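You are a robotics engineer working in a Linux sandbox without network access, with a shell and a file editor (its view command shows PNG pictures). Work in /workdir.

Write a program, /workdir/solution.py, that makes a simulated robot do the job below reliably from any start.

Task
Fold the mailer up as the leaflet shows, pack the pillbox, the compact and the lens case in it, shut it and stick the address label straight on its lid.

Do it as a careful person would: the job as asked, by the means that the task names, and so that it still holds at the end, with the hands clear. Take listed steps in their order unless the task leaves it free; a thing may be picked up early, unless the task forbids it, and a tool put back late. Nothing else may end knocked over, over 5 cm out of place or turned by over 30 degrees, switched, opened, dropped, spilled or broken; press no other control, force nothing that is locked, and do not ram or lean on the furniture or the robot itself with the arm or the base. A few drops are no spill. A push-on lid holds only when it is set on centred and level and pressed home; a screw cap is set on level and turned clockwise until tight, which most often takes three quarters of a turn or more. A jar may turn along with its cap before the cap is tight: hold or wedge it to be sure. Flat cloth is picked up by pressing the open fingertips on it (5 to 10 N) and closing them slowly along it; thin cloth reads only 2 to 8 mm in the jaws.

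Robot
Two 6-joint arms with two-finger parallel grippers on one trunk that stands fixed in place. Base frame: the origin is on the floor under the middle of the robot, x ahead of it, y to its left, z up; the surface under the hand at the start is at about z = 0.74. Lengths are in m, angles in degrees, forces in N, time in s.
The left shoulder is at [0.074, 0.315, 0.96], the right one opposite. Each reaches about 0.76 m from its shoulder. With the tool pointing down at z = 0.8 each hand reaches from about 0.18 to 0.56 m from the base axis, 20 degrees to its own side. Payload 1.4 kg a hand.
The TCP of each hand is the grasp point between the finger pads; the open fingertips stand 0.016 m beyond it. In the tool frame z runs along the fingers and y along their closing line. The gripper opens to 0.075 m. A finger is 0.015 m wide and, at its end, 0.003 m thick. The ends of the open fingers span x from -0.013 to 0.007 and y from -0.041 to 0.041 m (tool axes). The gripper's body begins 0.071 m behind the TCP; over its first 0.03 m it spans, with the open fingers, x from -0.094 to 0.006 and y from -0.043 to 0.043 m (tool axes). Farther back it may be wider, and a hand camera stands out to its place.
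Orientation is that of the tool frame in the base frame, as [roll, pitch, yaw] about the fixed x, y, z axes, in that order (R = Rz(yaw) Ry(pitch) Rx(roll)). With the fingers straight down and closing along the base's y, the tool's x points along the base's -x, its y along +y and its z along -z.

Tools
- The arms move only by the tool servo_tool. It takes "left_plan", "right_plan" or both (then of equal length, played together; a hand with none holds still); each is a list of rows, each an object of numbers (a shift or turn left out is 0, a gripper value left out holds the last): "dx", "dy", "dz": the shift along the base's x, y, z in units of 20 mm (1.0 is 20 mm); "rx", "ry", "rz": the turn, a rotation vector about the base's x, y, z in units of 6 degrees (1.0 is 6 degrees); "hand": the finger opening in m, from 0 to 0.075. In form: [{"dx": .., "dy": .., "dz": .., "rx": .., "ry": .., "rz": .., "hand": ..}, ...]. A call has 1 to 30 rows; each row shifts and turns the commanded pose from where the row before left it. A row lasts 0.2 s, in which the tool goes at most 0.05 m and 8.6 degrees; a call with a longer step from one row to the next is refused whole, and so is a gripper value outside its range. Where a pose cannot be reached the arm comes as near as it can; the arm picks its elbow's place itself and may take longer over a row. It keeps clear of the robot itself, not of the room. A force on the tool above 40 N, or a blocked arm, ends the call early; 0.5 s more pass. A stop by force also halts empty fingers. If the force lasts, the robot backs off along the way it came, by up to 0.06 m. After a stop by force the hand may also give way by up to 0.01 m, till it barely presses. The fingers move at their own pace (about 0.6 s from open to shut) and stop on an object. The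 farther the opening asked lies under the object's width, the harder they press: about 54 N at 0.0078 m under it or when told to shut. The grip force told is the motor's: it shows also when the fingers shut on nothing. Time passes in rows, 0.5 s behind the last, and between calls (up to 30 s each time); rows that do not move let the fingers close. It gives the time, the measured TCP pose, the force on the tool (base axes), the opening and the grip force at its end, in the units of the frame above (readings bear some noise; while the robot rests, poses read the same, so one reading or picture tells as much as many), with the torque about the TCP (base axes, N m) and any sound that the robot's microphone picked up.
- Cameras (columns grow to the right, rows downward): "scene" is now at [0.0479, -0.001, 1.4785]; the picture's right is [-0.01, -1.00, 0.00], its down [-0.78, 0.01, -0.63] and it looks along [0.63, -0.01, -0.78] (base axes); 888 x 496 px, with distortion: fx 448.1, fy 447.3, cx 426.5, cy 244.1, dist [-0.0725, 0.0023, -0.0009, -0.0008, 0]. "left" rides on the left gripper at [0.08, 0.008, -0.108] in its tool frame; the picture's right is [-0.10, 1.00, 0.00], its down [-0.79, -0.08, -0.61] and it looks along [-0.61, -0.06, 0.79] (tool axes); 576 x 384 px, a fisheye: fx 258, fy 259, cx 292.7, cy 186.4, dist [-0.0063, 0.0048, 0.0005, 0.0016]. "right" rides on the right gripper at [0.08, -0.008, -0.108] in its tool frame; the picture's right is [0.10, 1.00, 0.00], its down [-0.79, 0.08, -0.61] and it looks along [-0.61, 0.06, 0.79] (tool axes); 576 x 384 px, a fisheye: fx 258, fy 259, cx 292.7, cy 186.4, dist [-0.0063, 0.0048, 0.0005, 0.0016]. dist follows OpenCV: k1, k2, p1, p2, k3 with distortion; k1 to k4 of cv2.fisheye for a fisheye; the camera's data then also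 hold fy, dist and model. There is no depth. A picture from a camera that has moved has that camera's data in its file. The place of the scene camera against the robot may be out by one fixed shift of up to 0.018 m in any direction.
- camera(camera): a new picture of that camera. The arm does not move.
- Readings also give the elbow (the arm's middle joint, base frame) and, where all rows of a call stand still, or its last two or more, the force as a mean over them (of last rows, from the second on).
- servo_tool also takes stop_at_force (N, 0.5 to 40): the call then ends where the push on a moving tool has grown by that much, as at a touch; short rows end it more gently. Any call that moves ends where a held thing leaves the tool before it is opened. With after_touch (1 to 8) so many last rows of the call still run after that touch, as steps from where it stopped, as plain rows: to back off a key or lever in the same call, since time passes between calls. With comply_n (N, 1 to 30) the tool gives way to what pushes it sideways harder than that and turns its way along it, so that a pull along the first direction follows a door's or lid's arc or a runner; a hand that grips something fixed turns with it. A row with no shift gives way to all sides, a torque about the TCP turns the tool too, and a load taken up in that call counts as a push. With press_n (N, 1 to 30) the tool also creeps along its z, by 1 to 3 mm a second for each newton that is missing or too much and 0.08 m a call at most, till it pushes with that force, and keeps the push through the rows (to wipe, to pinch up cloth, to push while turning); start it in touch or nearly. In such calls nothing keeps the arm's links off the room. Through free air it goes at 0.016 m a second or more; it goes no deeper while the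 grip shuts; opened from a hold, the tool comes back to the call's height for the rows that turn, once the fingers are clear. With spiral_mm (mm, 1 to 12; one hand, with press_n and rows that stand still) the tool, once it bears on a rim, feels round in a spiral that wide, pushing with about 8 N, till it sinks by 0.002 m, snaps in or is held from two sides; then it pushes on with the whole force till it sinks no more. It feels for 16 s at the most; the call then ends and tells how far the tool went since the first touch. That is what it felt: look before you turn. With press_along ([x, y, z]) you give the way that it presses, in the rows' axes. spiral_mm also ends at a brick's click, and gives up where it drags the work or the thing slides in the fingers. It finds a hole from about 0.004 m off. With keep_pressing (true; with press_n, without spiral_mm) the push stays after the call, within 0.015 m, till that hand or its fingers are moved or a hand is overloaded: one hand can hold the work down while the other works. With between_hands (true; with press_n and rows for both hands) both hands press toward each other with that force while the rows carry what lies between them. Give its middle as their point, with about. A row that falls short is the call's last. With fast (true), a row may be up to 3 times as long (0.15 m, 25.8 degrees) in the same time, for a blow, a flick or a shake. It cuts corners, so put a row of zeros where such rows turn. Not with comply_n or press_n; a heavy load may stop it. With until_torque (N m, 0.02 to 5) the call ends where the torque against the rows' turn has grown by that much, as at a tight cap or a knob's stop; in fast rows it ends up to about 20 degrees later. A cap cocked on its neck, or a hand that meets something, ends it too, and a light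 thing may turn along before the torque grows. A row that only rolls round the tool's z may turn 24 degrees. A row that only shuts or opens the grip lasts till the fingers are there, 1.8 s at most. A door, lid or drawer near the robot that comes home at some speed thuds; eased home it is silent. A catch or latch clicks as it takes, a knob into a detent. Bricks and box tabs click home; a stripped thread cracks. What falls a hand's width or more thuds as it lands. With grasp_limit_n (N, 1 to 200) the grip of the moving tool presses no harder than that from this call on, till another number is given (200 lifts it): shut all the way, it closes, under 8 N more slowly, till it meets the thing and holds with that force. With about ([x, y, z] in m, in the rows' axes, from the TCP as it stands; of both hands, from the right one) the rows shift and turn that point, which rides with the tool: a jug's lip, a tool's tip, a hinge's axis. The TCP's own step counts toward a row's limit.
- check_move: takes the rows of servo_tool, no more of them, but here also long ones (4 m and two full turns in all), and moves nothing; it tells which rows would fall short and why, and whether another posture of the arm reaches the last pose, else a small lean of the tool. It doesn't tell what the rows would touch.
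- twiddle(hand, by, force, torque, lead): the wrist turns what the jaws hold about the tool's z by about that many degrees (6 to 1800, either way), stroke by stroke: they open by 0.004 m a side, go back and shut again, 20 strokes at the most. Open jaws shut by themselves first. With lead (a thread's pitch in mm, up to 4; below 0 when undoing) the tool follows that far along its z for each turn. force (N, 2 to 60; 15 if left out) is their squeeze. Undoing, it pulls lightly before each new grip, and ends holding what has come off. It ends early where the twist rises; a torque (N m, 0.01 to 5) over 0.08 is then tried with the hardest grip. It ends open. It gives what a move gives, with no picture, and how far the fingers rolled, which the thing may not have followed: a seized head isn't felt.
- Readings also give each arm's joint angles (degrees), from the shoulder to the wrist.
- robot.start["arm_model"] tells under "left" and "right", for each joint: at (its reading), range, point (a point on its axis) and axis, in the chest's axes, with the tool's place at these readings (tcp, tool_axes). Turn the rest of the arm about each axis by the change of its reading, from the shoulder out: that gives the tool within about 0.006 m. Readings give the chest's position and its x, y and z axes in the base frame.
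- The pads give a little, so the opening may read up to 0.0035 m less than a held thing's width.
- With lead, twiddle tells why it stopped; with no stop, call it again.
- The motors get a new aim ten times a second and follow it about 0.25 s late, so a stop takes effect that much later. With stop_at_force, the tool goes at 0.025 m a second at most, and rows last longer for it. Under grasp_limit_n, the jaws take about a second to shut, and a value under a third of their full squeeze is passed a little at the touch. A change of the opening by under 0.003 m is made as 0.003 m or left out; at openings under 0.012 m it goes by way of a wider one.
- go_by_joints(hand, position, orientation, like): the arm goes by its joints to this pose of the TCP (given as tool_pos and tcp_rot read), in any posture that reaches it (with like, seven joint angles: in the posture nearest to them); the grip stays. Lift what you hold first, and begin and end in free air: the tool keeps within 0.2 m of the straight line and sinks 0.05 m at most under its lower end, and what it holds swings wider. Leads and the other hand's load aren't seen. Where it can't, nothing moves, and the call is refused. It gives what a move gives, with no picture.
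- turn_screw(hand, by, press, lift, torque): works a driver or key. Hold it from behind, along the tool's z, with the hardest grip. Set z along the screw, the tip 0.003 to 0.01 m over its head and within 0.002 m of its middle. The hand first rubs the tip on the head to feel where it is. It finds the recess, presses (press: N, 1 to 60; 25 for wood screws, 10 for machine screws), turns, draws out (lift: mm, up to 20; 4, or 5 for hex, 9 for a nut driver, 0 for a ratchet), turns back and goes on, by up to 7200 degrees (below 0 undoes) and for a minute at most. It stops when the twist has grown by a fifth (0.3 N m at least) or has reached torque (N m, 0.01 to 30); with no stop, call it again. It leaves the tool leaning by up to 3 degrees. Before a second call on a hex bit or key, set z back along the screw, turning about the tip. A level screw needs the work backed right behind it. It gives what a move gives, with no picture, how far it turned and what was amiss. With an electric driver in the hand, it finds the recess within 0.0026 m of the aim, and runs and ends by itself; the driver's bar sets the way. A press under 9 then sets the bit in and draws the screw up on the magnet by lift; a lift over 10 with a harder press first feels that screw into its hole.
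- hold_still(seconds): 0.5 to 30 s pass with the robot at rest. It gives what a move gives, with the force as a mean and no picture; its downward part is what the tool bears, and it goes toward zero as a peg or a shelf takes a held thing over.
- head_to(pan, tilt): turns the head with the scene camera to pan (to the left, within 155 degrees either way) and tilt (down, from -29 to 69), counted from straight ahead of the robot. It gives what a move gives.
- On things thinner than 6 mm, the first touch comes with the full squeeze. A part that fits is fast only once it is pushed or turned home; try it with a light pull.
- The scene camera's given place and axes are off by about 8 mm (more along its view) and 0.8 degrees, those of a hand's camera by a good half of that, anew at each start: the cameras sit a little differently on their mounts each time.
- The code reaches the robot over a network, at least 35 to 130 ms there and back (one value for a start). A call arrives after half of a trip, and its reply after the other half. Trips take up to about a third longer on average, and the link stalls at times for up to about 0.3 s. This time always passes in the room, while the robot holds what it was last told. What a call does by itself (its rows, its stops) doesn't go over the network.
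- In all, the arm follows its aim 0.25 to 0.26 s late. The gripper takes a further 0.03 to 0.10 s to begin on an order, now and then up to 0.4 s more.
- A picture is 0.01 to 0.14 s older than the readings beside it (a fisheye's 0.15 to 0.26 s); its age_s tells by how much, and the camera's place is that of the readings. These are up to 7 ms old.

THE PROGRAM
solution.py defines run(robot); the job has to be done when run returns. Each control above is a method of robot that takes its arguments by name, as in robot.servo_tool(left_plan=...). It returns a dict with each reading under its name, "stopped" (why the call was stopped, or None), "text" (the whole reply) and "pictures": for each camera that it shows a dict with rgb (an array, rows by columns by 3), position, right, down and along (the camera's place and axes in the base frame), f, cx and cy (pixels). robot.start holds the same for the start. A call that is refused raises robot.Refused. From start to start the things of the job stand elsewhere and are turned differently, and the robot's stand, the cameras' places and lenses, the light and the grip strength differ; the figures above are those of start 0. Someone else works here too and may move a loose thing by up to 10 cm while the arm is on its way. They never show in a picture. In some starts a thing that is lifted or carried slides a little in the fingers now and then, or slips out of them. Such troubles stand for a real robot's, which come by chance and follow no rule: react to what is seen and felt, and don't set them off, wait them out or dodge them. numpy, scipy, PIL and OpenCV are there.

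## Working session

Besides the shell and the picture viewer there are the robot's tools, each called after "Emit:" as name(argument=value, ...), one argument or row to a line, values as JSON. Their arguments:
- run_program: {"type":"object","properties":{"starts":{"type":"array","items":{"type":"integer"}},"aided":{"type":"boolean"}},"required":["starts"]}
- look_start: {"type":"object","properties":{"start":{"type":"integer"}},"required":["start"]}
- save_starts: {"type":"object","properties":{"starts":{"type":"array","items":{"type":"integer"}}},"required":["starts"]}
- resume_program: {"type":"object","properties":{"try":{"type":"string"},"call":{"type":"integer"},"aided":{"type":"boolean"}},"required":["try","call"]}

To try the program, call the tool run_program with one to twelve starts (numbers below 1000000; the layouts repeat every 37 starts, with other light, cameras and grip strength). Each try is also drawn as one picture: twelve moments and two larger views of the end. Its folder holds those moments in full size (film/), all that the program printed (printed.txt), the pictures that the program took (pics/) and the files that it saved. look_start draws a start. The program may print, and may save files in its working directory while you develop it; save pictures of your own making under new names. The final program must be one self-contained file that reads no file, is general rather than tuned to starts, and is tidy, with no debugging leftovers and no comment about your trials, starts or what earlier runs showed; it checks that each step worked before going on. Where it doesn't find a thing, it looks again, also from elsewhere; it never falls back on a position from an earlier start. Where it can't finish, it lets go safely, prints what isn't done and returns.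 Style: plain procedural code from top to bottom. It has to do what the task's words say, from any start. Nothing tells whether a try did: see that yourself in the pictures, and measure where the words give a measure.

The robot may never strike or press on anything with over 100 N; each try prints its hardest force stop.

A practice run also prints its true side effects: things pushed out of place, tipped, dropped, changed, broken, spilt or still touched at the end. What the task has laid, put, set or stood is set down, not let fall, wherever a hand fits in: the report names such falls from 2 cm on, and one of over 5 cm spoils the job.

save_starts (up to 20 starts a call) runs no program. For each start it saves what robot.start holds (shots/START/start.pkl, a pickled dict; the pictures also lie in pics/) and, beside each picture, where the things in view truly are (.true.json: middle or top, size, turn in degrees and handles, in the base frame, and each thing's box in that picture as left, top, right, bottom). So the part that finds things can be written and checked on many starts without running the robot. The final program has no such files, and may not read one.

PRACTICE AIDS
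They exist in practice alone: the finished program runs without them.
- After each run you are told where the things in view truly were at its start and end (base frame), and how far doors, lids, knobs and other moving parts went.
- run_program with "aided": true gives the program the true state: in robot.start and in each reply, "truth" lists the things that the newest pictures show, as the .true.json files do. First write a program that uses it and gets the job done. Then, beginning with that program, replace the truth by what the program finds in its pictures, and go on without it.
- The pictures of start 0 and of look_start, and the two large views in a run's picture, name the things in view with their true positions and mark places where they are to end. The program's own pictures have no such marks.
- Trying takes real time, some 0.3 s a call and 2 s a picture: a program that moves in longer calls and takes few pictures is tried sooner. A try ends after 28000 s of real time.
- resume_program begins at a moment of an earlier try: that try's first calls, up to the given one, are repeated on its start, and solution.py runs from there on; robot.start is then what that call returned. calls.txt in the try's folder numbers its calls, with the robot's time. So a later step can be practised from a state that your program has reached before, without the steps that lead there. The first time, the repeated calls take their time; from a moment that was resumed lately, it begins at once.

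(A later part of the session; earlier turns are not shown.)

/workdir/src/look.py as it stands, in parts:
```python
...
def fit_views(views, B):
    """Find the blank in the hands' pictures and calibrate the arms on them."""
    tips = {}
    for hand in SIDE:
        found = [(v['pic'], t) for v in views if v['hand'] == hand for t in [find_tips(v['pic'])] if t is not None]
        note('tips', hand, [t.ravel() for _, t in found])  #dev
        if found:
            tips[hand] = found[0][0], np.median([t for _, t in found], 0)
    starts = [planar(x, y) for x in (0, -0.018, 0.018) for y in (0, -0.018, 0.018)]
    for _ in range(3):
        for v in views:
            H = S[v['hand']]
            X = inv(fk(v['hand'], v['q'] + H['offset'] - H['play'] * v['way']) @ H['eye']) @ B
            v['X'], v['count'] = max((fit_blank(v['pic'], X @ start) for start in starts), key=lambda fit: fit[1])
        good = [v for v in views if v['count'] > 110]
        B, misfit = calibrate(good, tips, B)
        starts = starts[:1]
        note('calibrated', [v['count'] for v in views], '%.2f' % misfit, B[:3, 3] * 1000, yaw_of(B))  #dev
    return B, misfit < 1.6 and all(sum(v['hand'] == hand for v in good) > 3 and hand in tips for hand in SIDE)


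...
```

Emit:
run_program(
  starts=[37,38,39,40],
  aided=true,
)

```text
start 37: the program ran to its end; ended at 761 s after 393 calls; force stops 0; side effects: none; picture: runs/073_start37/film.png
truly, at the start (base frame, m): mailer middle [0.463, 0.016, 0.741], turned -89.0 degrees; pillbox middle [0.403, 0.433, 0.759], turned 62.0 degrees; mailer inside top [0.467, 0.016, 0.743], turned -89.0 degrees; compact middle [0.474, 0.395, 0.758], turned 62.0 degrees; lens case middle [0.544, 0.357, 0.758], turned 62.0 degrees; address label middle [0.436, -0.342, 0.815], turned -82.0 degrees; mailer right front ear middle [0.378, -0.095, 0.741], turned to -0.0 degrees (shut 90.0, open 0.0); mailer front wall middle [0.376, 0.015, 0.741], turned to 0.0 degrees (shut 90.0, open 0.0); mailer right outer wall middle [0.465, -0.104, 0.741], turned to -0.0 degrees (shut 90.0, open 0.0); mailer right wall top middle [0.465, -0.139, 0.741], turned to 0.0 degrees (shut 90.0, open 0.0); mailer left front ear middle [0.375, 0.125, 0.741], turned to -0.0 degrees (shut 90.0, open 0.0); mailer right inner wall middle [0.466, -0.173, 0.741], turned to 0.0 degrees (shut 90.0, open 0.0); mailer left inner wall middle [0.461, 0.205, 0.741], turned to 0.0 degrees (shut 90.0, open 0.0); mailer left wall top middle [0.461, 0.171, 0.741], turned to 0.0 degrees (shut 90.0, open 0.0); mailer left outer wall middle [0.462, 0.136, 0.741], turned to -0.0 degrees (shut 90.0, open 0.0); lost property board middle [0.478, 0.393, 0.745], turned 62.0 degrees
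truly, at the end (base frame, m): mailer middle [0.424, 0.021, 0.741], turned -90.0 degrees; pillbox middle [0.403, 0.433, 0.759], turned 62.0 degrees; mailer inside top [0.428, 0.021, 0.743], turned -90.0 degrees; compact middle [0.474, 0.395, 0.758], turned 62.0 degrees; lens case middle [0.544, 0.357, 0.758], turned 62.0 degrees; address label middle [0.436, -0.342, 0.815], turned -82.0 degrees; label feeder middle [0.474, -0.336, 0.777], turned -82.0 degrees; lost property board middle [0.478, 0.393, 0.745], turned 62.0 degrees; mailer left wall top middle [0.424, 0.149, 0.794], turned to 32.9 degrees (shut 90.0, open 0.0); mailer left inner wall middle [0.424, 0.121, 0.81], turned to 72.1 degrees (shut 90.0, open 0.0); mailer left outer wall middle [0.424, 0.129, 0.766], turned to 51.2 degrees (shut 90.0, open 0.0); mailer left front ear middle [0.389, 0.106, 0.774], turned to 89.0 degrees (shut 90.0, open 0.0); mailer left lid wing middle [0.496, 0.121, 0.859], turned to -0.0 degrees (shut 90.0, open 0.0); mailer left back ear middle [0.46, 0.106, 0.774], turned to 89.0 degrees (shut 90.0, open 0.0); mailer right wall top middle [0.424, -0.064, 0.806], turned to 70.9 degrees (shut 90.0, open 0.0); mailer right front ear middle [0.389, -0.064, 0.774], turned to 89.5 degrees (shut 90.0, open 0.0)
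truly, parts that move: mailer right front ear turns from 90 (shut) to 0 (open) degrees: -0 at the start, -73.9 to 165.3 on the way, 89.5 at the end; mailer front wall turns from 90 (shut) to 0 (open) degrees: 0 at the start, -39.4 to 159.8 on the way, 83.5 at the end; mailer right outer wall turns from 90 (shut) to 0 (open) degrees: -0 at the start, -1.9 to 90.4 on the way, 89.8 at the end; mailer right wall top turns from 90 (shut) to 0 (open) degrees: 0 at the start, -0.1 to 78.4 on the way, 70.9 at the end; mailer left front ear turns from 90 (shut) to 0 (open) degrees: -0 at the start, -73.9 to 168.7 on the way, 89 at the end; mailer right inner wall turns from 90 (shut) to 0 (open) degrees: 0 at the start, -0.1 to 128.8 on the way, 108.1 at the end; mailer left inner wall turns from 90 (shut) to 0 (open) degrees: 0 at the start, -0.1 to 129 on the way, 72.1 at the end; mailer left wall top turns from 90 (shut) to 0 (open) degrees: 0 at the start, 0 to 59.1 on the way, 32.9 at the end
Stopped at locking the left side wall: a flap was missed.
Not done: locking the left side wall, packing the pillbox, packing the compact, packing the lens case, folding the left wing in, folding the right wing in, shutting the lid, sticking the label on.

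start 38: the program ran to its end; ended at 746 s after 381 calls; force stops 0; side effects: lp box is still touched; lp box left side is still touched; picture: runs/073_start38/film.png
truly, at the start (base frame, m): mailer middle [0.467, -0.1, 0.741], turned -35.0 degrees; pillbox middle [0.566, 0.264, 0.759], turned -82.0 degrees; mailer inside top [0.47, -0.097, 0.743], turned -35.0 degrees; compact middle [0.486, 0.253, 0.758], turned -82.0 degrees; lens case middle [0.407, 0.241, 0.758], turned -82.0 degrees; address label middle [0.466, -0.494, 0.815], turned -92.0 degrees; mailer left inner wall middle [0.312, 0.007, 0.741], turned to 0.0 degrees (shut 90.0, open 0.0); mailer left wall top middle [0.34, -0.012, 0.741], turned to 0.0 degrees (shut 90.0, open 0.0); mailer left back ear middle [0.426, 0.033, 0.741], turned to 0.0 degrees (shut 90.0, open 0.0); mailer left outer wall middle [0.369, -0.032, 0.741], turned to -0.0 degrees (shut 90.0, open 0.0); mailer left lid wing middle [0.484, 0.101, 0.741], turned to 0.0 degrees (shut 90.0, open 0.0); mailer left front ear middle [0.328, -0.109, 0.741], turned to -0.0 degrees (shut 90.0, open 0.0); lost property board middle [0.481, 0.252, 0.745], turned -82.0 degrees; mailer back wall middle [0.517, -0.028, 0.741], turned to -0.0 degrees (shut 90.0, open 0.0); mailer lid middle [0.566, 0.043, 0.741], turned to -0.0 degrees (shut 90.0, open 0.0); label feeder middle [0.504, -0.495, 0.777], turned -92.0 degrees
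truly, at the end (base frame, m): mailer middle [0.19, -0.345, 0.752], turned -90.0 degrees; pillbox middle [0.566, 0.264, 0.759], turned -82.0 degrees; compact middle [0.486, 0.253, 0.758], turned -82.0 degrees; lens case middle [0.407, 0.241, 0.758], turned -82.0 degrees; address label middle [0.466, -0.494, 0.815], turned -92.0 degrees; mailer front wall middle [0.187, -0.345, 0.819], turned to 84.2 degrees (shut 90.0, open 0.0); mailer right front ear middle [0.2, -0.43, 0.798], turned to 88.8 degrees (shut 90.0, open 0.0); mailer right inner wall middle [0.248, -0.444, 0.786], turned to 72.2 degrees (shut 90.0, open 0.0); mailer right wall top middle [0.235, -0.473, 0.779], turned to 34.9 degrees (shut 90.0, open 0.0); mailer right outer wall middle [0.211, -0.453, 0.765], turned to 51.1 degrees (shut 90.0, open 0.0); mailer right lid wing middle [0.322, -0.445, 0.759], turned to 1.1 degrees (shut 90.0, open 0.0); mailer lid middle [0.323, -0.345, 0.759], turned to -0.4 degrees (shut 90.0, open 0.0); mailer tuck flap middle [0.396, -0.345, 0.798], turned to 0.5 degrees (shut 90.0, open 0.0); mailer left front ear middle [0.201, -0.261, 0.799], turned to 92.8 degrees (shut 90.0, open 0.0); mailer right back ear middle [0.233, -0.431, 0.74], turned to 85.8 degrees (shut 90.0, open 0.0); mailer back wall middle [0.247, -0.345, 0.719], turned to 87.9 degrees (shut 90.0, open 0.0)
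truly, parts that move: mailer left inner wall turns from 90 (shut) to 0 (open) degrees: 0 at the start, -0.1 to 82.1 on the way, 40.8 at the end; mailer left wall top turns from 90 (shut) to 0 (open) degrees: 0 at the start, -0.1 to 1.4 on the way, 0.1 at the end; mailer left back ear turns from 90 (shut) to 0 (open) degrees: 0 at the start, -0.1 to 159.7 on the way, 86.7 at the end; mailer left outer wall turns from 90 (shut) to 0 (open) degrees: -0 at the start, -1.2 to 1.4 on the way, 0 at the end; mailer left lid wing turns from 90 (shut) to 0 (open) degrees: 0 at the start, -0.1 to 1.3 on the way, -0.1 at the end; mailer left front ear turns from 90 (shut) to 0 (open) degrees: -0 at the start, -76.3 to 165 on the way, 92.8 at the end; mailer back wall turns from 90 (shut) to 0 (open) degrees: -0 at the start, -0.7 to 136.5 on the way, 87.9 at the end; mailer lid turns from 90 (shut) to 0 (open) degrees: -0 at the start, -0.8 to 0.7 on the way, -0.4 at the end
Stopped at locking the right side wall: the mailer is not to be seen.
Not done: locking the right side wall, locking the left side wall, packing the pillbox, packing the compact, packing the lens case, folding the left wing in, folding the right wing in, shutting the lid, sticking the label on.

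start 39: the program ran to its end; ended at 658 s after 334 calls; force stops 0; side effects: lp box left inner is still touched; picture: runs/073_start39/film.png
truly, at the start (base frame, m): mailer middle [0.443, 0.011, 0.741], turned -142.0 degrees; pillbox middle [0.622, 0.494, 0.759], turned 12.0 degrees; mailer inside top [0.445, 0.008, 0.743], turned -142.0 degrees; compact middle [0.638, 0.416, 0.758], turned 12.0 degrees; lens case middle [0.654, 0.337, 0.758], turned 12.0 degrees; address label middle [0.476, -0.362, 0.815], turned -75.0 degrees; label feeder middle [0.513, -0.352, 0.777], turned -75.0 degrees; mailer right lid wing middle [0.472, -0.188, 0.741], turned to 0.0 degrees (shut 90.0, open 0.0); mailer right inner wall middle [0.294, -0.106, 0.741], turned to 0.0 degrees (shut 90.0, open 0.0); mailer right back ear middle [0.41, -0.125, 0.741], turned to 0.0 degrees (shut 90.0, open 0.0); mailer right wall top middle [0.321, -0.084, 0.741], turned to 0.0 degrees (shut 90.0, open 0.0); mailer right outer wall middle [0.349, -0.063, 0.741], turned to -0.0 degrees (shut 90.0, open 0.0); mailer tuck flap middle [0.602, -0.191, 0.741], turned to -0.0 degrees (shut 90.0, open 0.0); mailer lid middle [0.551, -0.126, 0.741], turned to -0.0 degrees (shut 90.0, open 0.0)
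truly, at the end (base frame, m): mailer middle [0.159, -0.306, 0.107], turned -80.0 degrees; pillbox middle [0.622, 0.494, 0.759], turned 12.0 degrees; mailer inside top [0.155, -0.307, 0.109], turned -80.0 degrees; compact middle [0.638, 0.416, 0.758], turned 12.0 degrees; lens case middle [0.654, 0.337, 0.758], turned 12.0 degrees; address label middle [0.476, -0.362, 0.815], turned -75.0 degrees; label feeder middle [0.513, -0.352, 0.777], turned -75.0 degrees; lost property board middle [0.639, 0.411, 0.745], turned 12.0 degrees
truly, parts that move: mailer right lid wing turns from 90 (shut) to 0 (open) degrees: 0 at the start, 0 to 0.4 on the way, 0.3 at the end; mailer right inner wall turns from 90 (shut) to 0 (open) degrees: 0 at the start, 0 to 129 on the way, 105.7 at the end; mailer right back ear turns from 90 (shut) to 0 (open) degrees: 0 at the start, 0 to 161.2 on the way, 89.3 at the end; mailer right wall top turns from 90 (shut) to 0 (open) degrees: 0 at the start, -0.2 to 72.4 on the way, 53.4 at the end; mailer right outer wall turns from 90 (shut) to 0 (open) degrees: -0 at the start, -1.1 to 90.4 on the way, 88.9 at the end; mailer tuck flap turns from 90 (shut) to 0 (open) degrees: -0 at the start, -0 to 0.3 on the way, 0.1 at the end; mailer lid turns from 90 (shut) to 0 (open) degrees: -0 at the start, -0.4 to 0.8 on the way, -0.4 at the end; mailer front wall turns from 90 (shut) to 0 (open) degrees: 0 at the start, -37.7 to 160.3 on the way, 82.7 at the end
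Stopped at locking the right side wall: the mailer is not to be seen.
Not done: locking the right side wall, locking the left side wall, packing the pillbox, packing the compact, packing the lens case, folding the left wing in, folding the right wing in, shutting the lid, sticking the label on.

start 40: the program ran to its end; ended at 866 s after 435 calls; force stops 0; side effects: none; picture: runs/073_start40/film.png
truly, at the start (base frame, m): mailer middle [0.438, 0.052, 0.741], turned -97.0 degrees; pillbox middle [0.44, 0.349, 0.759], turned 78.0 degrees; mailer inside top [0.442, 0.051, 0.743], turned -97.0 degrees; compact middle [0.518, 0.333, 0.758], turned 78.0 degrees; lens case middle [0.596, 0.316, 0.758], turned 78.0 degrees; address label middle [0.429, -0.335, 0.815], turned -115.0 degrees; mailer right front ear middle [0.339, -0.047, 0.741], turned to -0.0 degrees (shut 90.0, open 0.0); mailer right wall top middle [0.42, -0.102, 0.741], turned to 0.0 degrees (shut 90.0, open 0.0); mailer right outer wall middle [0.424, -0.068, 0.741], turned to -0.0 degrees (shut 90.0, open 0.0); mailer right inner wall middle [0.416, -0.136, 0.741], turned to 0.0 degrees (shut 90.0, open 0.0); mailer front wall middle [0.351, 0.062, 0.741], turned to 0.0 degrees (shut 90.0, open 0.0); mailer right back ear middle [0.511, -0.068, 0.741], turned to 0.0 degrees (shut 90.0, open 0.0); mailer back wall middle [0.525, 0.041, 0.741], turned to -0.0 degrees (shut 90.0, open 0.0); mailer left front ear middle [0.365, 0.171, 0.741], turned to -0.0 degrees (shut 90.0, open 0.0); mailer right lid wing middle [0.6, -0.069, 0.741], turned to 0.0 degrees (shut 90.0, open 0.0); label feeder middle [0.464, -0.35, 0.777], turned -115.0 degrees
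truly, at the end (base frame, m): mailer middle [0.424, 0.022, 0.741], turned -88.0 degrees; pillbox middle [0.44, 0.349, 0.759], turned 78.0 degrees; mailer inside top [0.428, 0.022, 0.743], turned -88.0 degrees; compact middle [0.518, 0.333, 0.758], turned 78.0 degrees; lens case middle [0.596, 0.316, 0.758], turned 78.0 degrees; address label middle [0.429, -0.335, 0.815], turned -115.0 degrees; label feeder middle [0.464, -0.35, 0.777], turned -115.0 degrees; mailer left wall top middle [0.42, 0.15, 0.794], turned to 35.8 degrees (shut 90.0, open 0.0); lost property board middle [0.523, 0.332, 0.745], turned 78.0 degrees; mailer left inner wall middle [0.421, 0.12, 0.807], turned to 74.2 degrees (shut 90.0, open 0.0); mailer left lid wing middle [0.482, 0.124, 0.86], turned to -0.4 degrees (shut 90.0, open 0.0); mailer left outer wall middle [0.421, 0.13, 0.766], turned to 51.4 degrees (shut 90.0, open 0.0); mailer left front ear middle [0.389, 0.106, 0.772], turned to 89.3 degrees (shut 90.0, open 0.0); mailer right lid wing middle [0.488, -0.077, 0.86], turned to -1.2 degrees (shut 90.0, open 0.0); mailer right wall top middle [0.426, -0.063, 0.805], turned to 78.7 degrees (shut 90.0, open 0.0); mailer right front ear middle [0.394, -0.064, 0.772], turned to 89.5 degrees (shut 90.0, open 0.0)
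truly, parts that move: mailer right front ear turns from 90 (shut) to 0 (open) degrees: -0 at the start, -74 to 165.1 on the way, 89.5 at the end; mailer right wall top turns from 90 (shut) to 0 (open) degrees: 0 at the start, -0.1 to 80 on the way, 78.7 at the end; mailer right outer wall turns from 90 (shut) to 0 (open) degrees: -0 at the start, -1.8 to 90.4 on the way, 89.7 at the end; mailer right inner wall turns from 90 (shut) to 0 (open) degrees: 0 at the start, -0.2 to 129.8 on the way, 100.6 at the end; mailer front wall turns from 90 (shut) to 0 (open) degrees: 0 at the start, -39.7 to 159.8 on the way, 88.4 at the end; mailer right back ear turns from 90 (shut) to 0 (open) degrees: 0 at the start, -0.1 to 162.3 on the way, 89.5 at the end; mailer back wall turns from 90 (shut) to 0 (open) degrees: -0 at the start, -0.1 to 137 on the way, 88.3 at the end; mailer left front ear turns from 90 (shut) to 0 (open) degrees: -0 at the start, -74 to 169 on the way, 89.3 at the end
Stopped at locking the left side wall: a flap was missed.
Not done: locking the left side wall, packing the pillbox, packing the compact, packing the lens case, folding the left wing in, folding the right wing in, shutting the lid, sticking the label on.
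```

```bash
cd /workdir; cut -c1-210 runs/073_start37/log.txt
```

```text
1/1 ===== finding the blank 04:28:34
4/6   pic 0 scene  | box 463 16 1 tilt 0
4/6 blank 430 [445.1  14.1 760.9] 1.167753020739859
50/83 blank 431 [445.1  14.1 761. ] 1.1802297070602121
50/83 tips left [array([222.9, 171.8, 359.9, 160.5]), array([222.9, 171.5, 365.5, 157.8]), array([222.8, 171.8, 359.8, 160.5]), array([222.9, 171.8, 360. , 160.8]), array([222.9, 171.8, 359.9, 160.5]), array([2
50/83 tips right [array([219.9, 145.5, 356.4, 157. ]), array([220. , 145.5, 356.5, 157. ]), array([219.9, 145.5, 356.5, 157. ]), array([219.9, 145.5, 356.4, 157. ]), array([220. , 145.5, 357.1, 157.8])]
50/83 calibrated [np.int64(282), np.int64(214), np.int64(285), np.int64(294), np.int64(254), np.int64(267), np.int64(290), np.int64(258), np.int64(205), np.int64(260), np.int64(262), np.int64(232), np.int64(195
50/83 calibrated [np.int64(281), np.int64(213), np.int64(284), np.int64(294), np.int64(253), np.int64(266), np.int64(290), np.int64(258), np.int64(203), np.int64(258), np.int64(261), np.int64(230), np.int64(195
50/83 calibrated [np.int64(283), np.int64(214), np.int64(285), np.int64(292), np.int64(253), np.int64(267), np.int64(291), np.int64(258), np.int64(203), np.int64(258), np.int64(261), np.int64(231), np.int64(194
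50/83 shift [-6.5  3.4  0. ] yaw 0.1
51/95 ===== finding the board and the feeder 04:30:13
52/95 spot board 0.69 [470. 400. 750.] 63 err [-1.5  3.6] 1
53/95 spot label 0.56 [ 432. -342.  815.] 8 err [ 2.5 -3.4] 0
55/98 ===== raising the back wall 04:30:18
55/98 front hand ['0.18', '0.12']
55/98 work place 0.025 left
57/102 look 18 q 0.66/0.66 err [-0.2 -0. ] 0
63/115 squeezed 0.0698 4.3
73/132 squeezed 0.059 -6.0
79/146   pic 19 scene  | box 459 17 1 tilt 0
79/146 look 19 q 0.69/0.69 err [-0.   0.1] -0 front=27()
86/159   pic 20 scene  | front=90 box 452 17 1 tilt 0
86/159 look 20 q 0.66/0.66 err [-0.8  0.5] 0
86/159 grasp -96.2 33.2 at 91.5 0.0029
86/159 turning place [365.  30.]
90/166   pic 21 scene  | front=75 box 377 27 0 tilt 1
90/166 look 21 q 0.67/0.67 err [-2.5 -0.8] 1
90/166 grasp -97.8 32.9 at 77.2 0.0029
117/220   pic 22 scene  | back=66 box 375 26 1 tilt 1
117/220 look 22 q 0.64/0.64 err [-1.7 -0.7] 0 back=64(66)
118/220 look 23 q 0.60/0.60 err [-2.9 -0.7] 0
118/220 grasp -98.1 33.4 at 78.5 0.0029
122/227   pic 24 scene  | box 429 20 0 tilt 1
122/227 look 24 q 0.64/0.64 err [-1.   0.1] 0
122/227 grasp -98.9 33.6 at 77.9 0.0029
128/243   pic 25 scene  | box 424 22 0 tilt 0
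128/243 look 25 q 0.62/0.62 err [-0.2 -0.1] 0 back=62() front=59()
129/246 ===== raising the front wall 04:35:11
148/284   pic 26 scene  | lfe=-39 rfe=-39
148/284 look 26 q 0.68/0.68 err [-0.2 -0.3] 0 front=92() back=61() lfe=-39(-39) rfe=-39(-39)
149/288 ===== lifting the right side 04:36:03
155/302 squeezed 0.0695 6.6
165/322 squeezed 0.0587 -2.9
171/333   pic 27 scene  | ri=32 box 424 16 0 tilt 0
171/333 look 27 q 0.67/0.67 err [-0.2 -0. ] 0 ri=28(32)
176/348 squeezed 0.0536 -0.9
182/359   pic 28 scene  | ri=43 box 424 12 -1 tilt 0
182/359 look 28 q 0.64/0.64 err [-0.7  0.2] 1 ri=41(43)
183/362 ===== lifting the left side 04:37:36
191/377 squeezed 0.0695 4.8
201/398 squeezed 0.0626 -1.0
207/409   pic 29 scene  | li=32 box 423 15 0 tilt 0
207/409 look 29 q 0.65/0.65 err [-0.5 -0.3] -0 li=26(32)
214/425 squeezed 0.0569 0.3
220/436   pic 30 scene  | li=43 box 423 18 0 tilt 0
220/436 look 30 q 0.62/0.62 err [-1.   0.2] 0 li=40(43)
221/438 ===== folding the left ears in 04:39:10
243/488   pic 31 scene  | lfe=94 lbe=72
243/488 look 31 q 0.65/0.65 err [-1.   0.2] 0 lbe=72(72) lfe=94(94) back=63() front=85()
244/492 ===== folding the right ears in 04:40:24
267/542 look 32 q 0.65/0.65 err [-1.   0.2] 0 rbe=87() rfe=93() back=62() front=83()
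268/546 ===== locking the right side wall 04:41:37
276/558   pic 33 scene  | lbe=91 back=91 front=83 rbe=88 box 422 23 0 tilt 0
276/558 look 33 q 0.66/0.66 err [-0.4  0.2] 0
292/591 SAID stopped in row 4 (right hand): the held thing left the tool; the commanded pose is now the measured one
295/595 SAID stopped in row 2 (right hand): the held thing left the tool; the commanded pose is now the measured one
297/598 narrow 0.0101 4.4
310/617   pic 34 scene  | lfe=92 lbe=88 rt=73 rfe=90
310/617 look 34 q 0.45/0.45 err [-2.7  1.4] -1 ro=88() rt=91(73) back=82() lid=0()
311/620 ===== locking the left side wall 04:44:11
319/639 SAID the right forearm leant on something, up to 10 N
325/654 SAID stopped in row 4 (left hand): the held thing left the tool; the commanded pose is now the measured one
328/658 narrow 0.0083 42.4
338/673   pic 35 scene  | lt=33 li=72 lo=52 lfe=89 box 424 24 0 tilt 0
338/673 look 35 q 0.37/0.37 err [-4.5  1.2] 0 lo=43(52) lt=95(33) back=80() lid=2()
338/673 TROUBLE the left side wall has not locked
339/673   pic 36 scene trouble |
350/686 look 37 q 0.47/0.47 err [-4.5  1. ] 0 lo=42(52) lt=95(33) li=90(72) front=87() back=80()
359/706 TROUBLE a flap was missed
360/706   pic 38 scene trouble | ri=108 ro=90
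371/723 look 39 q 0.47/0.47 err [-4.5  0.5] 0 lo=43(51) lt=95(33) li=90(72) front=87() back=80()
381/744 TROUBLE a flap was missed
382/744   pic 40 scene trouble |
393/761   pic 41 scene end | box 424 21 0 tilt 0
393/761 END 04:47:35
```

```bash
cd /workdir; sed -i "s/note('calibrated', \[v\['count'\] for v in views\]/note('calibrated', [int(v['count']) for v in views]/; /note('tips'/d" src/look.py; for s in 38 39 40; do echo "#### $s"; grep -v "tips\|calibrated\|squeezed" runs/073_start$s/log.txt | grep -v " pic .*| *$" | cut -c1-150; done
```

```text
#### 38
1/1 ===== finding the blank 04:28:34
2/4 SAID the left forearm leant on something, up to 65 N
2/4 SAID stopped in row 12 (left hand): the arm was blocked; the commanded pose is now the measured one
4/5   pic 0 scene  | box 467 -100 55 tilt 0
4/5 blank 402 [466.3 -92.  742.7] 56.03432351386657
28/47 SAID the left forearm leant on something, up to 22 N
28/47 SAID stopped in row 14 (left hand): the arm was blocked (forearm on something outside); the commanded pose is now the measured one
50/82 SAID the left forearm leant on something, up to 4 N
52/83 blank 401 [466.3 -92.  742.7] 56.033086195217784
52/83 shift [11.7 -1.2  0. ] yaw 0.9
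53/95 ===== finding the board and the feeder 04:30:24
54/95 spot board 0.63 [490. 252. 750.] -80 err [-2.7  1.2] 2
55/95 spot label 0.50 [ 479. -497.  815.] -2 err [ 1.3 -1.8] 0
57/98 ===== raising the back wall 04:30:29
57/98 front hand ['0.37', '-2.34']
57/98 work place -0.070 left
59/104 look 18 q 0.67/0.67 err [-0.9  0.3] 1
82/153   pic 19 scene  | box 464 -95 54 tilt 0
82/153 look 19 q 0.62/0.62 err [-0.3  0.7] -0 front=0(0)
84/160 look 20 q 0.66/0.66 err [-0.3  1.1] 0
107/208   pic 21 scene  | front=22 box 462 -92 52 tilt 0
107/208 look 21 q 0.64/0.64 err [-0.   0.7] 1 front=16(22)
109/215 look 22 q 0.67/0.67 err [-0.5  0.8] 1
122/242   pic 23 scene  | front=36 box 462 -87 51 tilt 0
122/242 look 23 q 0.59/0.59 err [-0.5  0.6] 0 front=32(36)
129/255   pic 24 scene  | front=90 box 458 -88 51 tilt 1
129/255 look 24 q 0.66/0.66 err [-0.7  0.4] 0
129/255 grasp -92.4 35.9 at 91.3 0.0024
129/255 turning place [350. -70.]
133/263   pic 25 scene  | front=74 box 343 -68 0 tilt 3
133/263 look 25 q 0.73/0.73 err [-1.4 -1.2] 0
133/263 grasp -95.1 35.5 at 77.4 0.0024
162/317   pic 26 scene  | back=66 box 344 -74 0 tilt 3
162/317 look 26 q 0.55/0.55 err [-2.2 -0.2] 0 back=65(66)
163/317 look 27 q 0.54/0.54 err [-2.2 -0.1] 0
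163/317 grasp -97.4 33.7 at 78.1 0.0024
167/325   pic 28 scene  | box 413 -72 0 tilt 5
167/325 look 28 q 0.55/0.55 err [0.3 1.1] 1
167/325 grasp -99.5 34.4 at 77.8 0.0024
173/340   pic 29 scene  | front=60 box 415 -75 0 tilt 0
173/340 look 29 q 0.51/0.51 err [-2.4  0.8] 1 back=69() front=57(60)
174/343 ===== raising the front wall 04:37:14
194/382   pic 30 scene  | rfe=-42 front=94
194/382 look 30 q 0.58/0.58 err [-1.9  0.6] 1 front=92(94) back=70() lfe=-42() rfe=-44(-42)
195/386 ===== lifting the right side 04:38:07
219/432   pic 31 scene  | ri=32 box 416 -78 0 tilt 0
219/432 look 31 q 0.54/0.54 err [-1.4  0.8] 0 ri=24(32)
233/460   pic 32 scene  | ri=43 box 416 -83 0 tilt 0
233/460 look 32 q 0.51/0.51 err [-1.4 -0.2] 0 ri=46(43)
234/462 ===== lifting the left side 04:39:43
258/510   pic 33 scene  | li=32 box 416 -79 0 tilt 0
258/510 look 33 q 0.50/0.50 err [-1.2  0.3] 1 li=29(32)
272/539   pic 34 scene  | li=41 box 417 -72 0 tilt 0
272/539 look 34 q 0.48/0.48 err [-2.3  0.5] 1 li=39(41)
273/541 ===== folding the left ears in 04:41:19
298/594   pic 35 scene  | front=83
298/594 look 35 q 0.53/0.53 err [-3.3  0.3] 1 lbe=86() lfe=94() back=64() front=82(83)
299/598 ===== folding the right ears in 04:42:36
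325/652   pic 36 scene  | rfe=98 rbe=86
325/652 look 36 q 0.54/0.54 err [-3.3  1.3] 1 rbe=87(86) rfe=98(98) back=66() front=84(83)
326/656 ===== locking the right side wall 04:43:58
334/668   pic 37 scene  | lbe=88 lfe=94 back=89
334/668 look 37 q 0.46/0.46 err [-2.7  1. ] 1
348/700 SAID stopped in row 6 (right hand): the held thing left the tool; the commanded pose is now the measured one
351/704 narrow 0.011 7.5
357/712 SAID stopped in row 4 (right hand): the held thing left the tool; the commanded pose is now the measured one
366/724   pic 38 scene  | ro=89 ri=111 rt=48 rfe=89 rbe=89 back=84 box 207 -334 16 tilt 54
366/724 look 38 q -0.04/-0.15 err [ 94.6 157.1] -19 ro=89(89) rt=91(48) back=92(84) lid=6(-0)
367/724 look 39 q -0.04/-0.14 err [ 94.5 150.5] -21 ro=90(89) rt=51(48) back=89(84) lid=7(-0)
367/724 TROUBLE the mailer is not to be seen
379/739   pic 41 scene  | ri=72 rt=35 ro=51 rbe=86 back=88 box 190 -345 0 tilt 60
379/739 look 41 q 0.11/-0.10 err [115.  282.1] 0 ro=3(51) rt=-0(35) ri=47(72) front=103(84) back=5(88)
380/739 look 42 q 0.12/-0.10 err [115.  281.9] 0 ro=3(51) rt=2(35) ri=46(72) front=103(84) back=0(88)
381/739 END 04:47:12
#### 39
1/1 ===== finding the blank 04:28:34
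4/4   pic 0 scene  | box 443 11 -52 tilt 0
4/4 blank 366 [445.3  17.3 750.5] -52.63087594050032
50/82 blank 366 [445.4  17.3 750.6] -52.63303034852411
50/82 shift [0.4 4.7 0. ] yaw 1.0
51/94 ===== finding the board and the feeder 04:30:16
52/94 spot board 0.69 [637. 422. 750.] 11 
53/94 spot label 0.46 [ 481. -359.  815.] 16 err [ 4.6 -1.7] 2
55/97 ===== raising the back wall 04:30:21
55/97 front hand ['-2.09', '0.24']
55/97 work place 0.010 right
57/102 look 18 q 0.66/0.66 err [-0.5 -0.7] 1
78/147   pic 19 scene  | front=32 box 440 10 -51 tilt 0
78/147 look 19 q 0.66/0.66 err [-0.1 -1.6] 1 front=28(32)
82/157   pic 20 scene  | front=90 box 436 16 -49 tilt 0
82/157 look 20 q 0.55/0.55 err [-1.3 -1.1] 1
82/157 grasp -99.1 32.2 at 91.0 0.0027
82/157 turning place [365.  10.]
86/165   pic 21 scene  | front=75 box 369 9 -1 tilt 2
86/165 look 21 q 0.66/0.66 err [-1.4 -2.4] 1
86/165 grasp -101.5 31.2 at 77.6 0.0027
113/219   pic 22 scene  | front=72 back=66 box 374 12 -1 tilt 4
113/219 look 22 q 0.56/0.56 err [-0.6 -2.1] 1 back=63(66)
114/219 look 23 q 0.55/0.55 err [-0.9 -2.1] 1
114/219 grasp -105.4 32.5 at 77.5 0.0027
118/226   pic 24 scene  | box 424 7 -1 tilt 5
118/226 look 24 q 0.52/0.52 err [ 0.6 -0.6] 0
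118/226 grasp -107.4 33.2 at 77.6 0.0027
124/242   pic 25 scene  | box 429 6 -1 tilt 0
124/242 look 25 q 0.56/0.56 err [-1.4 -1.1] 0 back=63() front=57()
125/245 ===== raising the front wall 04:35:44
145/286   pic 26 scene  | lfe=-41 rfe=-41
145/286 look 26 q 0.59/0.59 err [-1.2 -1.3] 0 front=92() back=63() lfe=-43(-41) rfe=-39(-41)
146/289 ===== lifting the right side 04:36:39
170/337   pic 27 scene  | ri=32 box 428 3 -2 tilt 0
170/337 look 27 q 0.60/0.60 err [-0.5 -1. ] 1 ri=28(32)
184/365   pic 28 scene  | ri=42 box 428 -4 -2 tilt 0
184/365 look 28 q 0.57/0.57 err [-0.6 -1.3] 1 ri=41(42)
185/368 ===== lifting the left side 04:38:15
209/415   pic 29 scene  | li=33
209/415 look 29 q 0.56/0.56 err [-1.4 -1.6] 0 li=29(33)
222/442   pic 30 scene  | li=43 box 430 5 -1 tilt 0
222/442 look 30 q 0.54/0.54 err [-1.5 -1.3] 1 li=42(43)
223/444 ===== folding the left ears in 04:39:49
249/498   pic 31 scene  | lfe=95 lbe=76
249/498 look 31 q 0.58/0.58 err [-1.5 -1.3] 1 lbe=77(76) lfe=96(95) back=61() front=83()
250/502 ===== folding the right ears in 04:41:10
276/556   pic 32 scene  | rfe=96
276/556 look 32 q 0.60/0.60 err [-1.5 -1.3] 1 rbe=89() rfe=96(96) back=61() front=82()
277/560 ===== locking the right side wall 04:42:30
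285/573   pic 33 scene  | lbe=91 back=89 front=82 rbe=89 box 425 10 -2 tilt 1
285/573 look 33 q 0.51/0.51 err [-1.9 -2. ] 1
298/604 SAID stopped in row 5 (right hand): the held thing left the tool; the commanded pose is now the measured one
301/607 SAID stopped in row 1 (right hand): the held thing left the tool; the commanded pose is now the measured one
302/608 SAID stopped in row 1 (right hand): the held thing left the tool; the commanded pose is now the measured one
304/611 narrow 0.0105 2.8
306/613 SAID stopped in row 3 (right hand): the held thing left the tool; the commanded pose is now the measured one
319/637   pic 34 scene  | ro=89 ri=106 rt=53 rfe=89 back=82 lbe=88 box 214 -337 14 tilt 55
319/637 look 34 q -0.02/-0.14 err [126.9 220.2] -9 ro=87(89) rt=41(53) back=92(82) lid=-15(-0)
320/637 look 35 q -0.02/-0.15 err [128.8 221. ] -9 ro=86(89) rt=44(53) back=90(82) lid=5(-0)
320/637 TROUBLE the mailer is not to be seen
321/637   pic 36 scene trouble | label [249.4 -86.9 -95. ] yaw 1 tilt 0
325/646 SAID heard: thud
332/652   pic 37 scene  | box 159 -306 10 tilt 135
332/652 look 37 q 0.10/-0.11 err [144.6 204.3] -9 ro=2() rt=65() ri=105() front=107() back=95()
333/652 look 38 q 0.11/-0.12 err [144.2 203.8] -9 ro=0() rt=-0() ri=9() front=107() back=94()
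334/652   pic 39 scene end | label [ 302.5 -110.2  708. ] yaw 5 tilt 0
334/652 END 04:45:57
#### 40
1/1 ===== finding the blank 04:28:34
4/6   pic 0 scene  | box 438 52 -7 tilt 0
4/6 blank 428 [438.9  61.7 744.7] -6.760988964642301
51/87 blank 428 [438.8  61.7 744.7] -6.758654990795647
51/87 shift [ 0.6 -8.   0. ] yaw -0.9
52/99 ===== finding the board and the feeder 04:30:21
53/99 spot board 0.62 [529. 325. 750.] 78 err [5.4 1. ] 0
54/99 spot label 0.48 [ 422. -345.  815.] -25 err [-7.6 -2. ] -0
56/102 ===== raising the back wall 04:30:27
56/102 front hand ['-0.02', '0.54']
56/102 work place 0.015 right
58/106 look 18 q 0.66/0.66 err [-0.  -0.3] -1
79/153   pic 19 scene  | front=25 box 435 50 -7 tilt 0
79/153 look 19 q 0.71/0.71 err [0.7 0.1] -1 front=20(25)
81/159 look 20 q 0.67/0.67 err [ 0.8 -0.4] -1
94/186   pic 21 scene  | front=35 box 433 50 -7 tilt 0
94/186 look 21 q 0.69/0.69 err [ 1.5 -0.2] -1 front=31(35)
100/199 TROUBLE a flap was missed
101/199   pic 22 scene trouble | front=80 box 431 49 -7 tilt 0
112/214   pic 23 scene  | front=44 box 448 46 -5 tilt 0
112/214 look 23 q 0.60/0.60 err [ 0.8 -0.5] -2 front=41(44) back=-0()
112/214 front hand ['-0.05', '0.50']
112/214 work place 0.015 right
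115/224   pic 24 scene  | front=92 box 436 46 -5 tilt 0
115/224 look 24 q 0.68/0.68 err [-0.5 -0.1] -1
115/224 grasp -97.4 34.5 at 92.0 0.0027
115/224 turning place [365.  20.]
119/231   pic 25 scene  | front=76 box 369 28 1 tilt 1
119/231 look 25 q 0.70/0.70 err [-1.1  1. ] -1
119/231 grasp -100.3 33.8 at 77.3 0.0027
146/286   pic 26 scene  | back=67 box 371 29 1 tilt 2
146/286 look 26 q 0.65/0.65 err [-1.2  1.9] -2 back=64(67)
147/286 look 27 q 0.65/0.65 err [-0.9  1.9] -2
147/286 grasp -101.6 35.7 at 78.0 0.0027
150/293   pic 28 scene  | box 418 23 2 tilt 1
150/293 look 28 q 0.59/0.59 err [-1.1  0.5] -2
150/293 grasp -100.6 35.9 at 78.2 0.0027
156/310   pic 29 scene  | box 417 21 1 tilt 0
156/310 look 29 q 0.61/0.61 err [-0.1  0.5] -1 back=61() front=60()
157/313 ===== raising the front wall 04:37:03
178/356   pic 30 scene  | lfe=-39 rfe=-39
178/356 look 30 q 0.64/0.64 err [-1.1  0.2] -1 front=93() back=61() lfe=-39(-39) rfe=-39(-39)
179/359 ===== lifting the right side 04:38:01
200/405   pic 31 scene  | ri=32 box 418 17 1 tilt 0
200/405 look 31 q 0.64/0.64 err [-1.2 -0.6] -2 ri=29(32)
214/434   pic 32 scene  | ri=41 box 419 12 0 tilt 0
214/434 look 32 q 0.60/0.60 err [-0.8 -0.3] -1 ri=38(41)
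215/437 ===== lifting the left side 04:39:40
238/485   pic 33 scene  | li=34 box 420 16 0 tilt 0
238/485 look 33 q 0.61/0.61 err [-0.9 -0.1] -1 li=30(34)
252/514   pic 34 scene  | li=42 box 422 24 1 tilt 0
252/514 look 34 q 0.59/0.59 err [-1.6 -0.6] -2 li=40(42)
253/517 ===== folding the left ears in 04:41:19
276/570   pic 35 scene  | lfe=96
276/570 look 35 q 0.62/0.62 err [-1.4  0.2] -2 lbe=74() lfe=97(96) back=64() front=86()
277/574 ===== folding the right ears in 04:42:38
301/627   pic 36 scene  | rfe=94
301/627 look 36 q 0.64/0.64 err [-1.2  0.2] -1 rbe=89() rfe=93(94) back=62() front=84()
302/631 ===== locking the right side wall 04:43:58
310/645   pic 37 scene  | lbe=91 back=90 front=84 rbe=90 box 420 27 1 tilt 0
310/645 look 37 q 0.57/0.57 err [-0.9  0.4] -1
322/675 SAID stopped in row 6 (right hand): the held thing left the tool; the commanded pose is now the measured one
325/678 narrow 0.0105 6.8
326/680 SAID stopped in row 4 (right hand): the held thing left the tool; the commanded pose is now the measured one
334/691 SAID heard: click, click
340/700   pic 38 scene  | lbe=88 rt=79
340/700 look 38 q 0.53/0.53 err [-2.2  1.1] -1 ro=87() rt=90(79) back=86() lid=0()
341/704 ===== locking the left side wall 04:46:32
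354/728 SAID the right forearm leant on something, up to 10 N
360/744 SAID stopped in row 5 (left hand): the held thing left the tool; the commanded pose is now the measured one
363/748 narrow 0.011 9.1
364/750 SAID stopped in row 3 (left hand): the held thing left the tool; the commanded pose is now the measured one
366/753 SAID stopped in row 2 (left hand): the held thing left the tool; the commanded pose is now the measured one
377/770   pic 39 scene  | lt=36 li=74 lo=52 lfe=89 box 423 26 1 tilt 0
377/770 look 39 q 0.42/0.42 err [-1.7  1.1] -1 lo=46(52) lt=84(36) back=87() lid=0()
377/770 TROUBLE the left side wall has not locked
389/784 look 41 q 0.51/0.51 err [-1.   1.1] -1 lo=46(52) lt=83(36) li=34(74) front=88() back=87()
399/806 TROUBLE a flap was missed
400/806   pic 42 scene trouble | front=88 ri=100 rfe=90 ro=90
411/824   pic 43 scene  | box 423 24 1 tilt 0
411/824 look 43 q 0.52/0.52 err [-0.8  0.9] -1 lo=46(52) lt=82(36) li=34(74) front=89() back=87()
423/848 TROUBLE a flap was missed
435/866   pic 45 scene end | box 424 22 2 tilt 0
435/866 END 04:50:26
```

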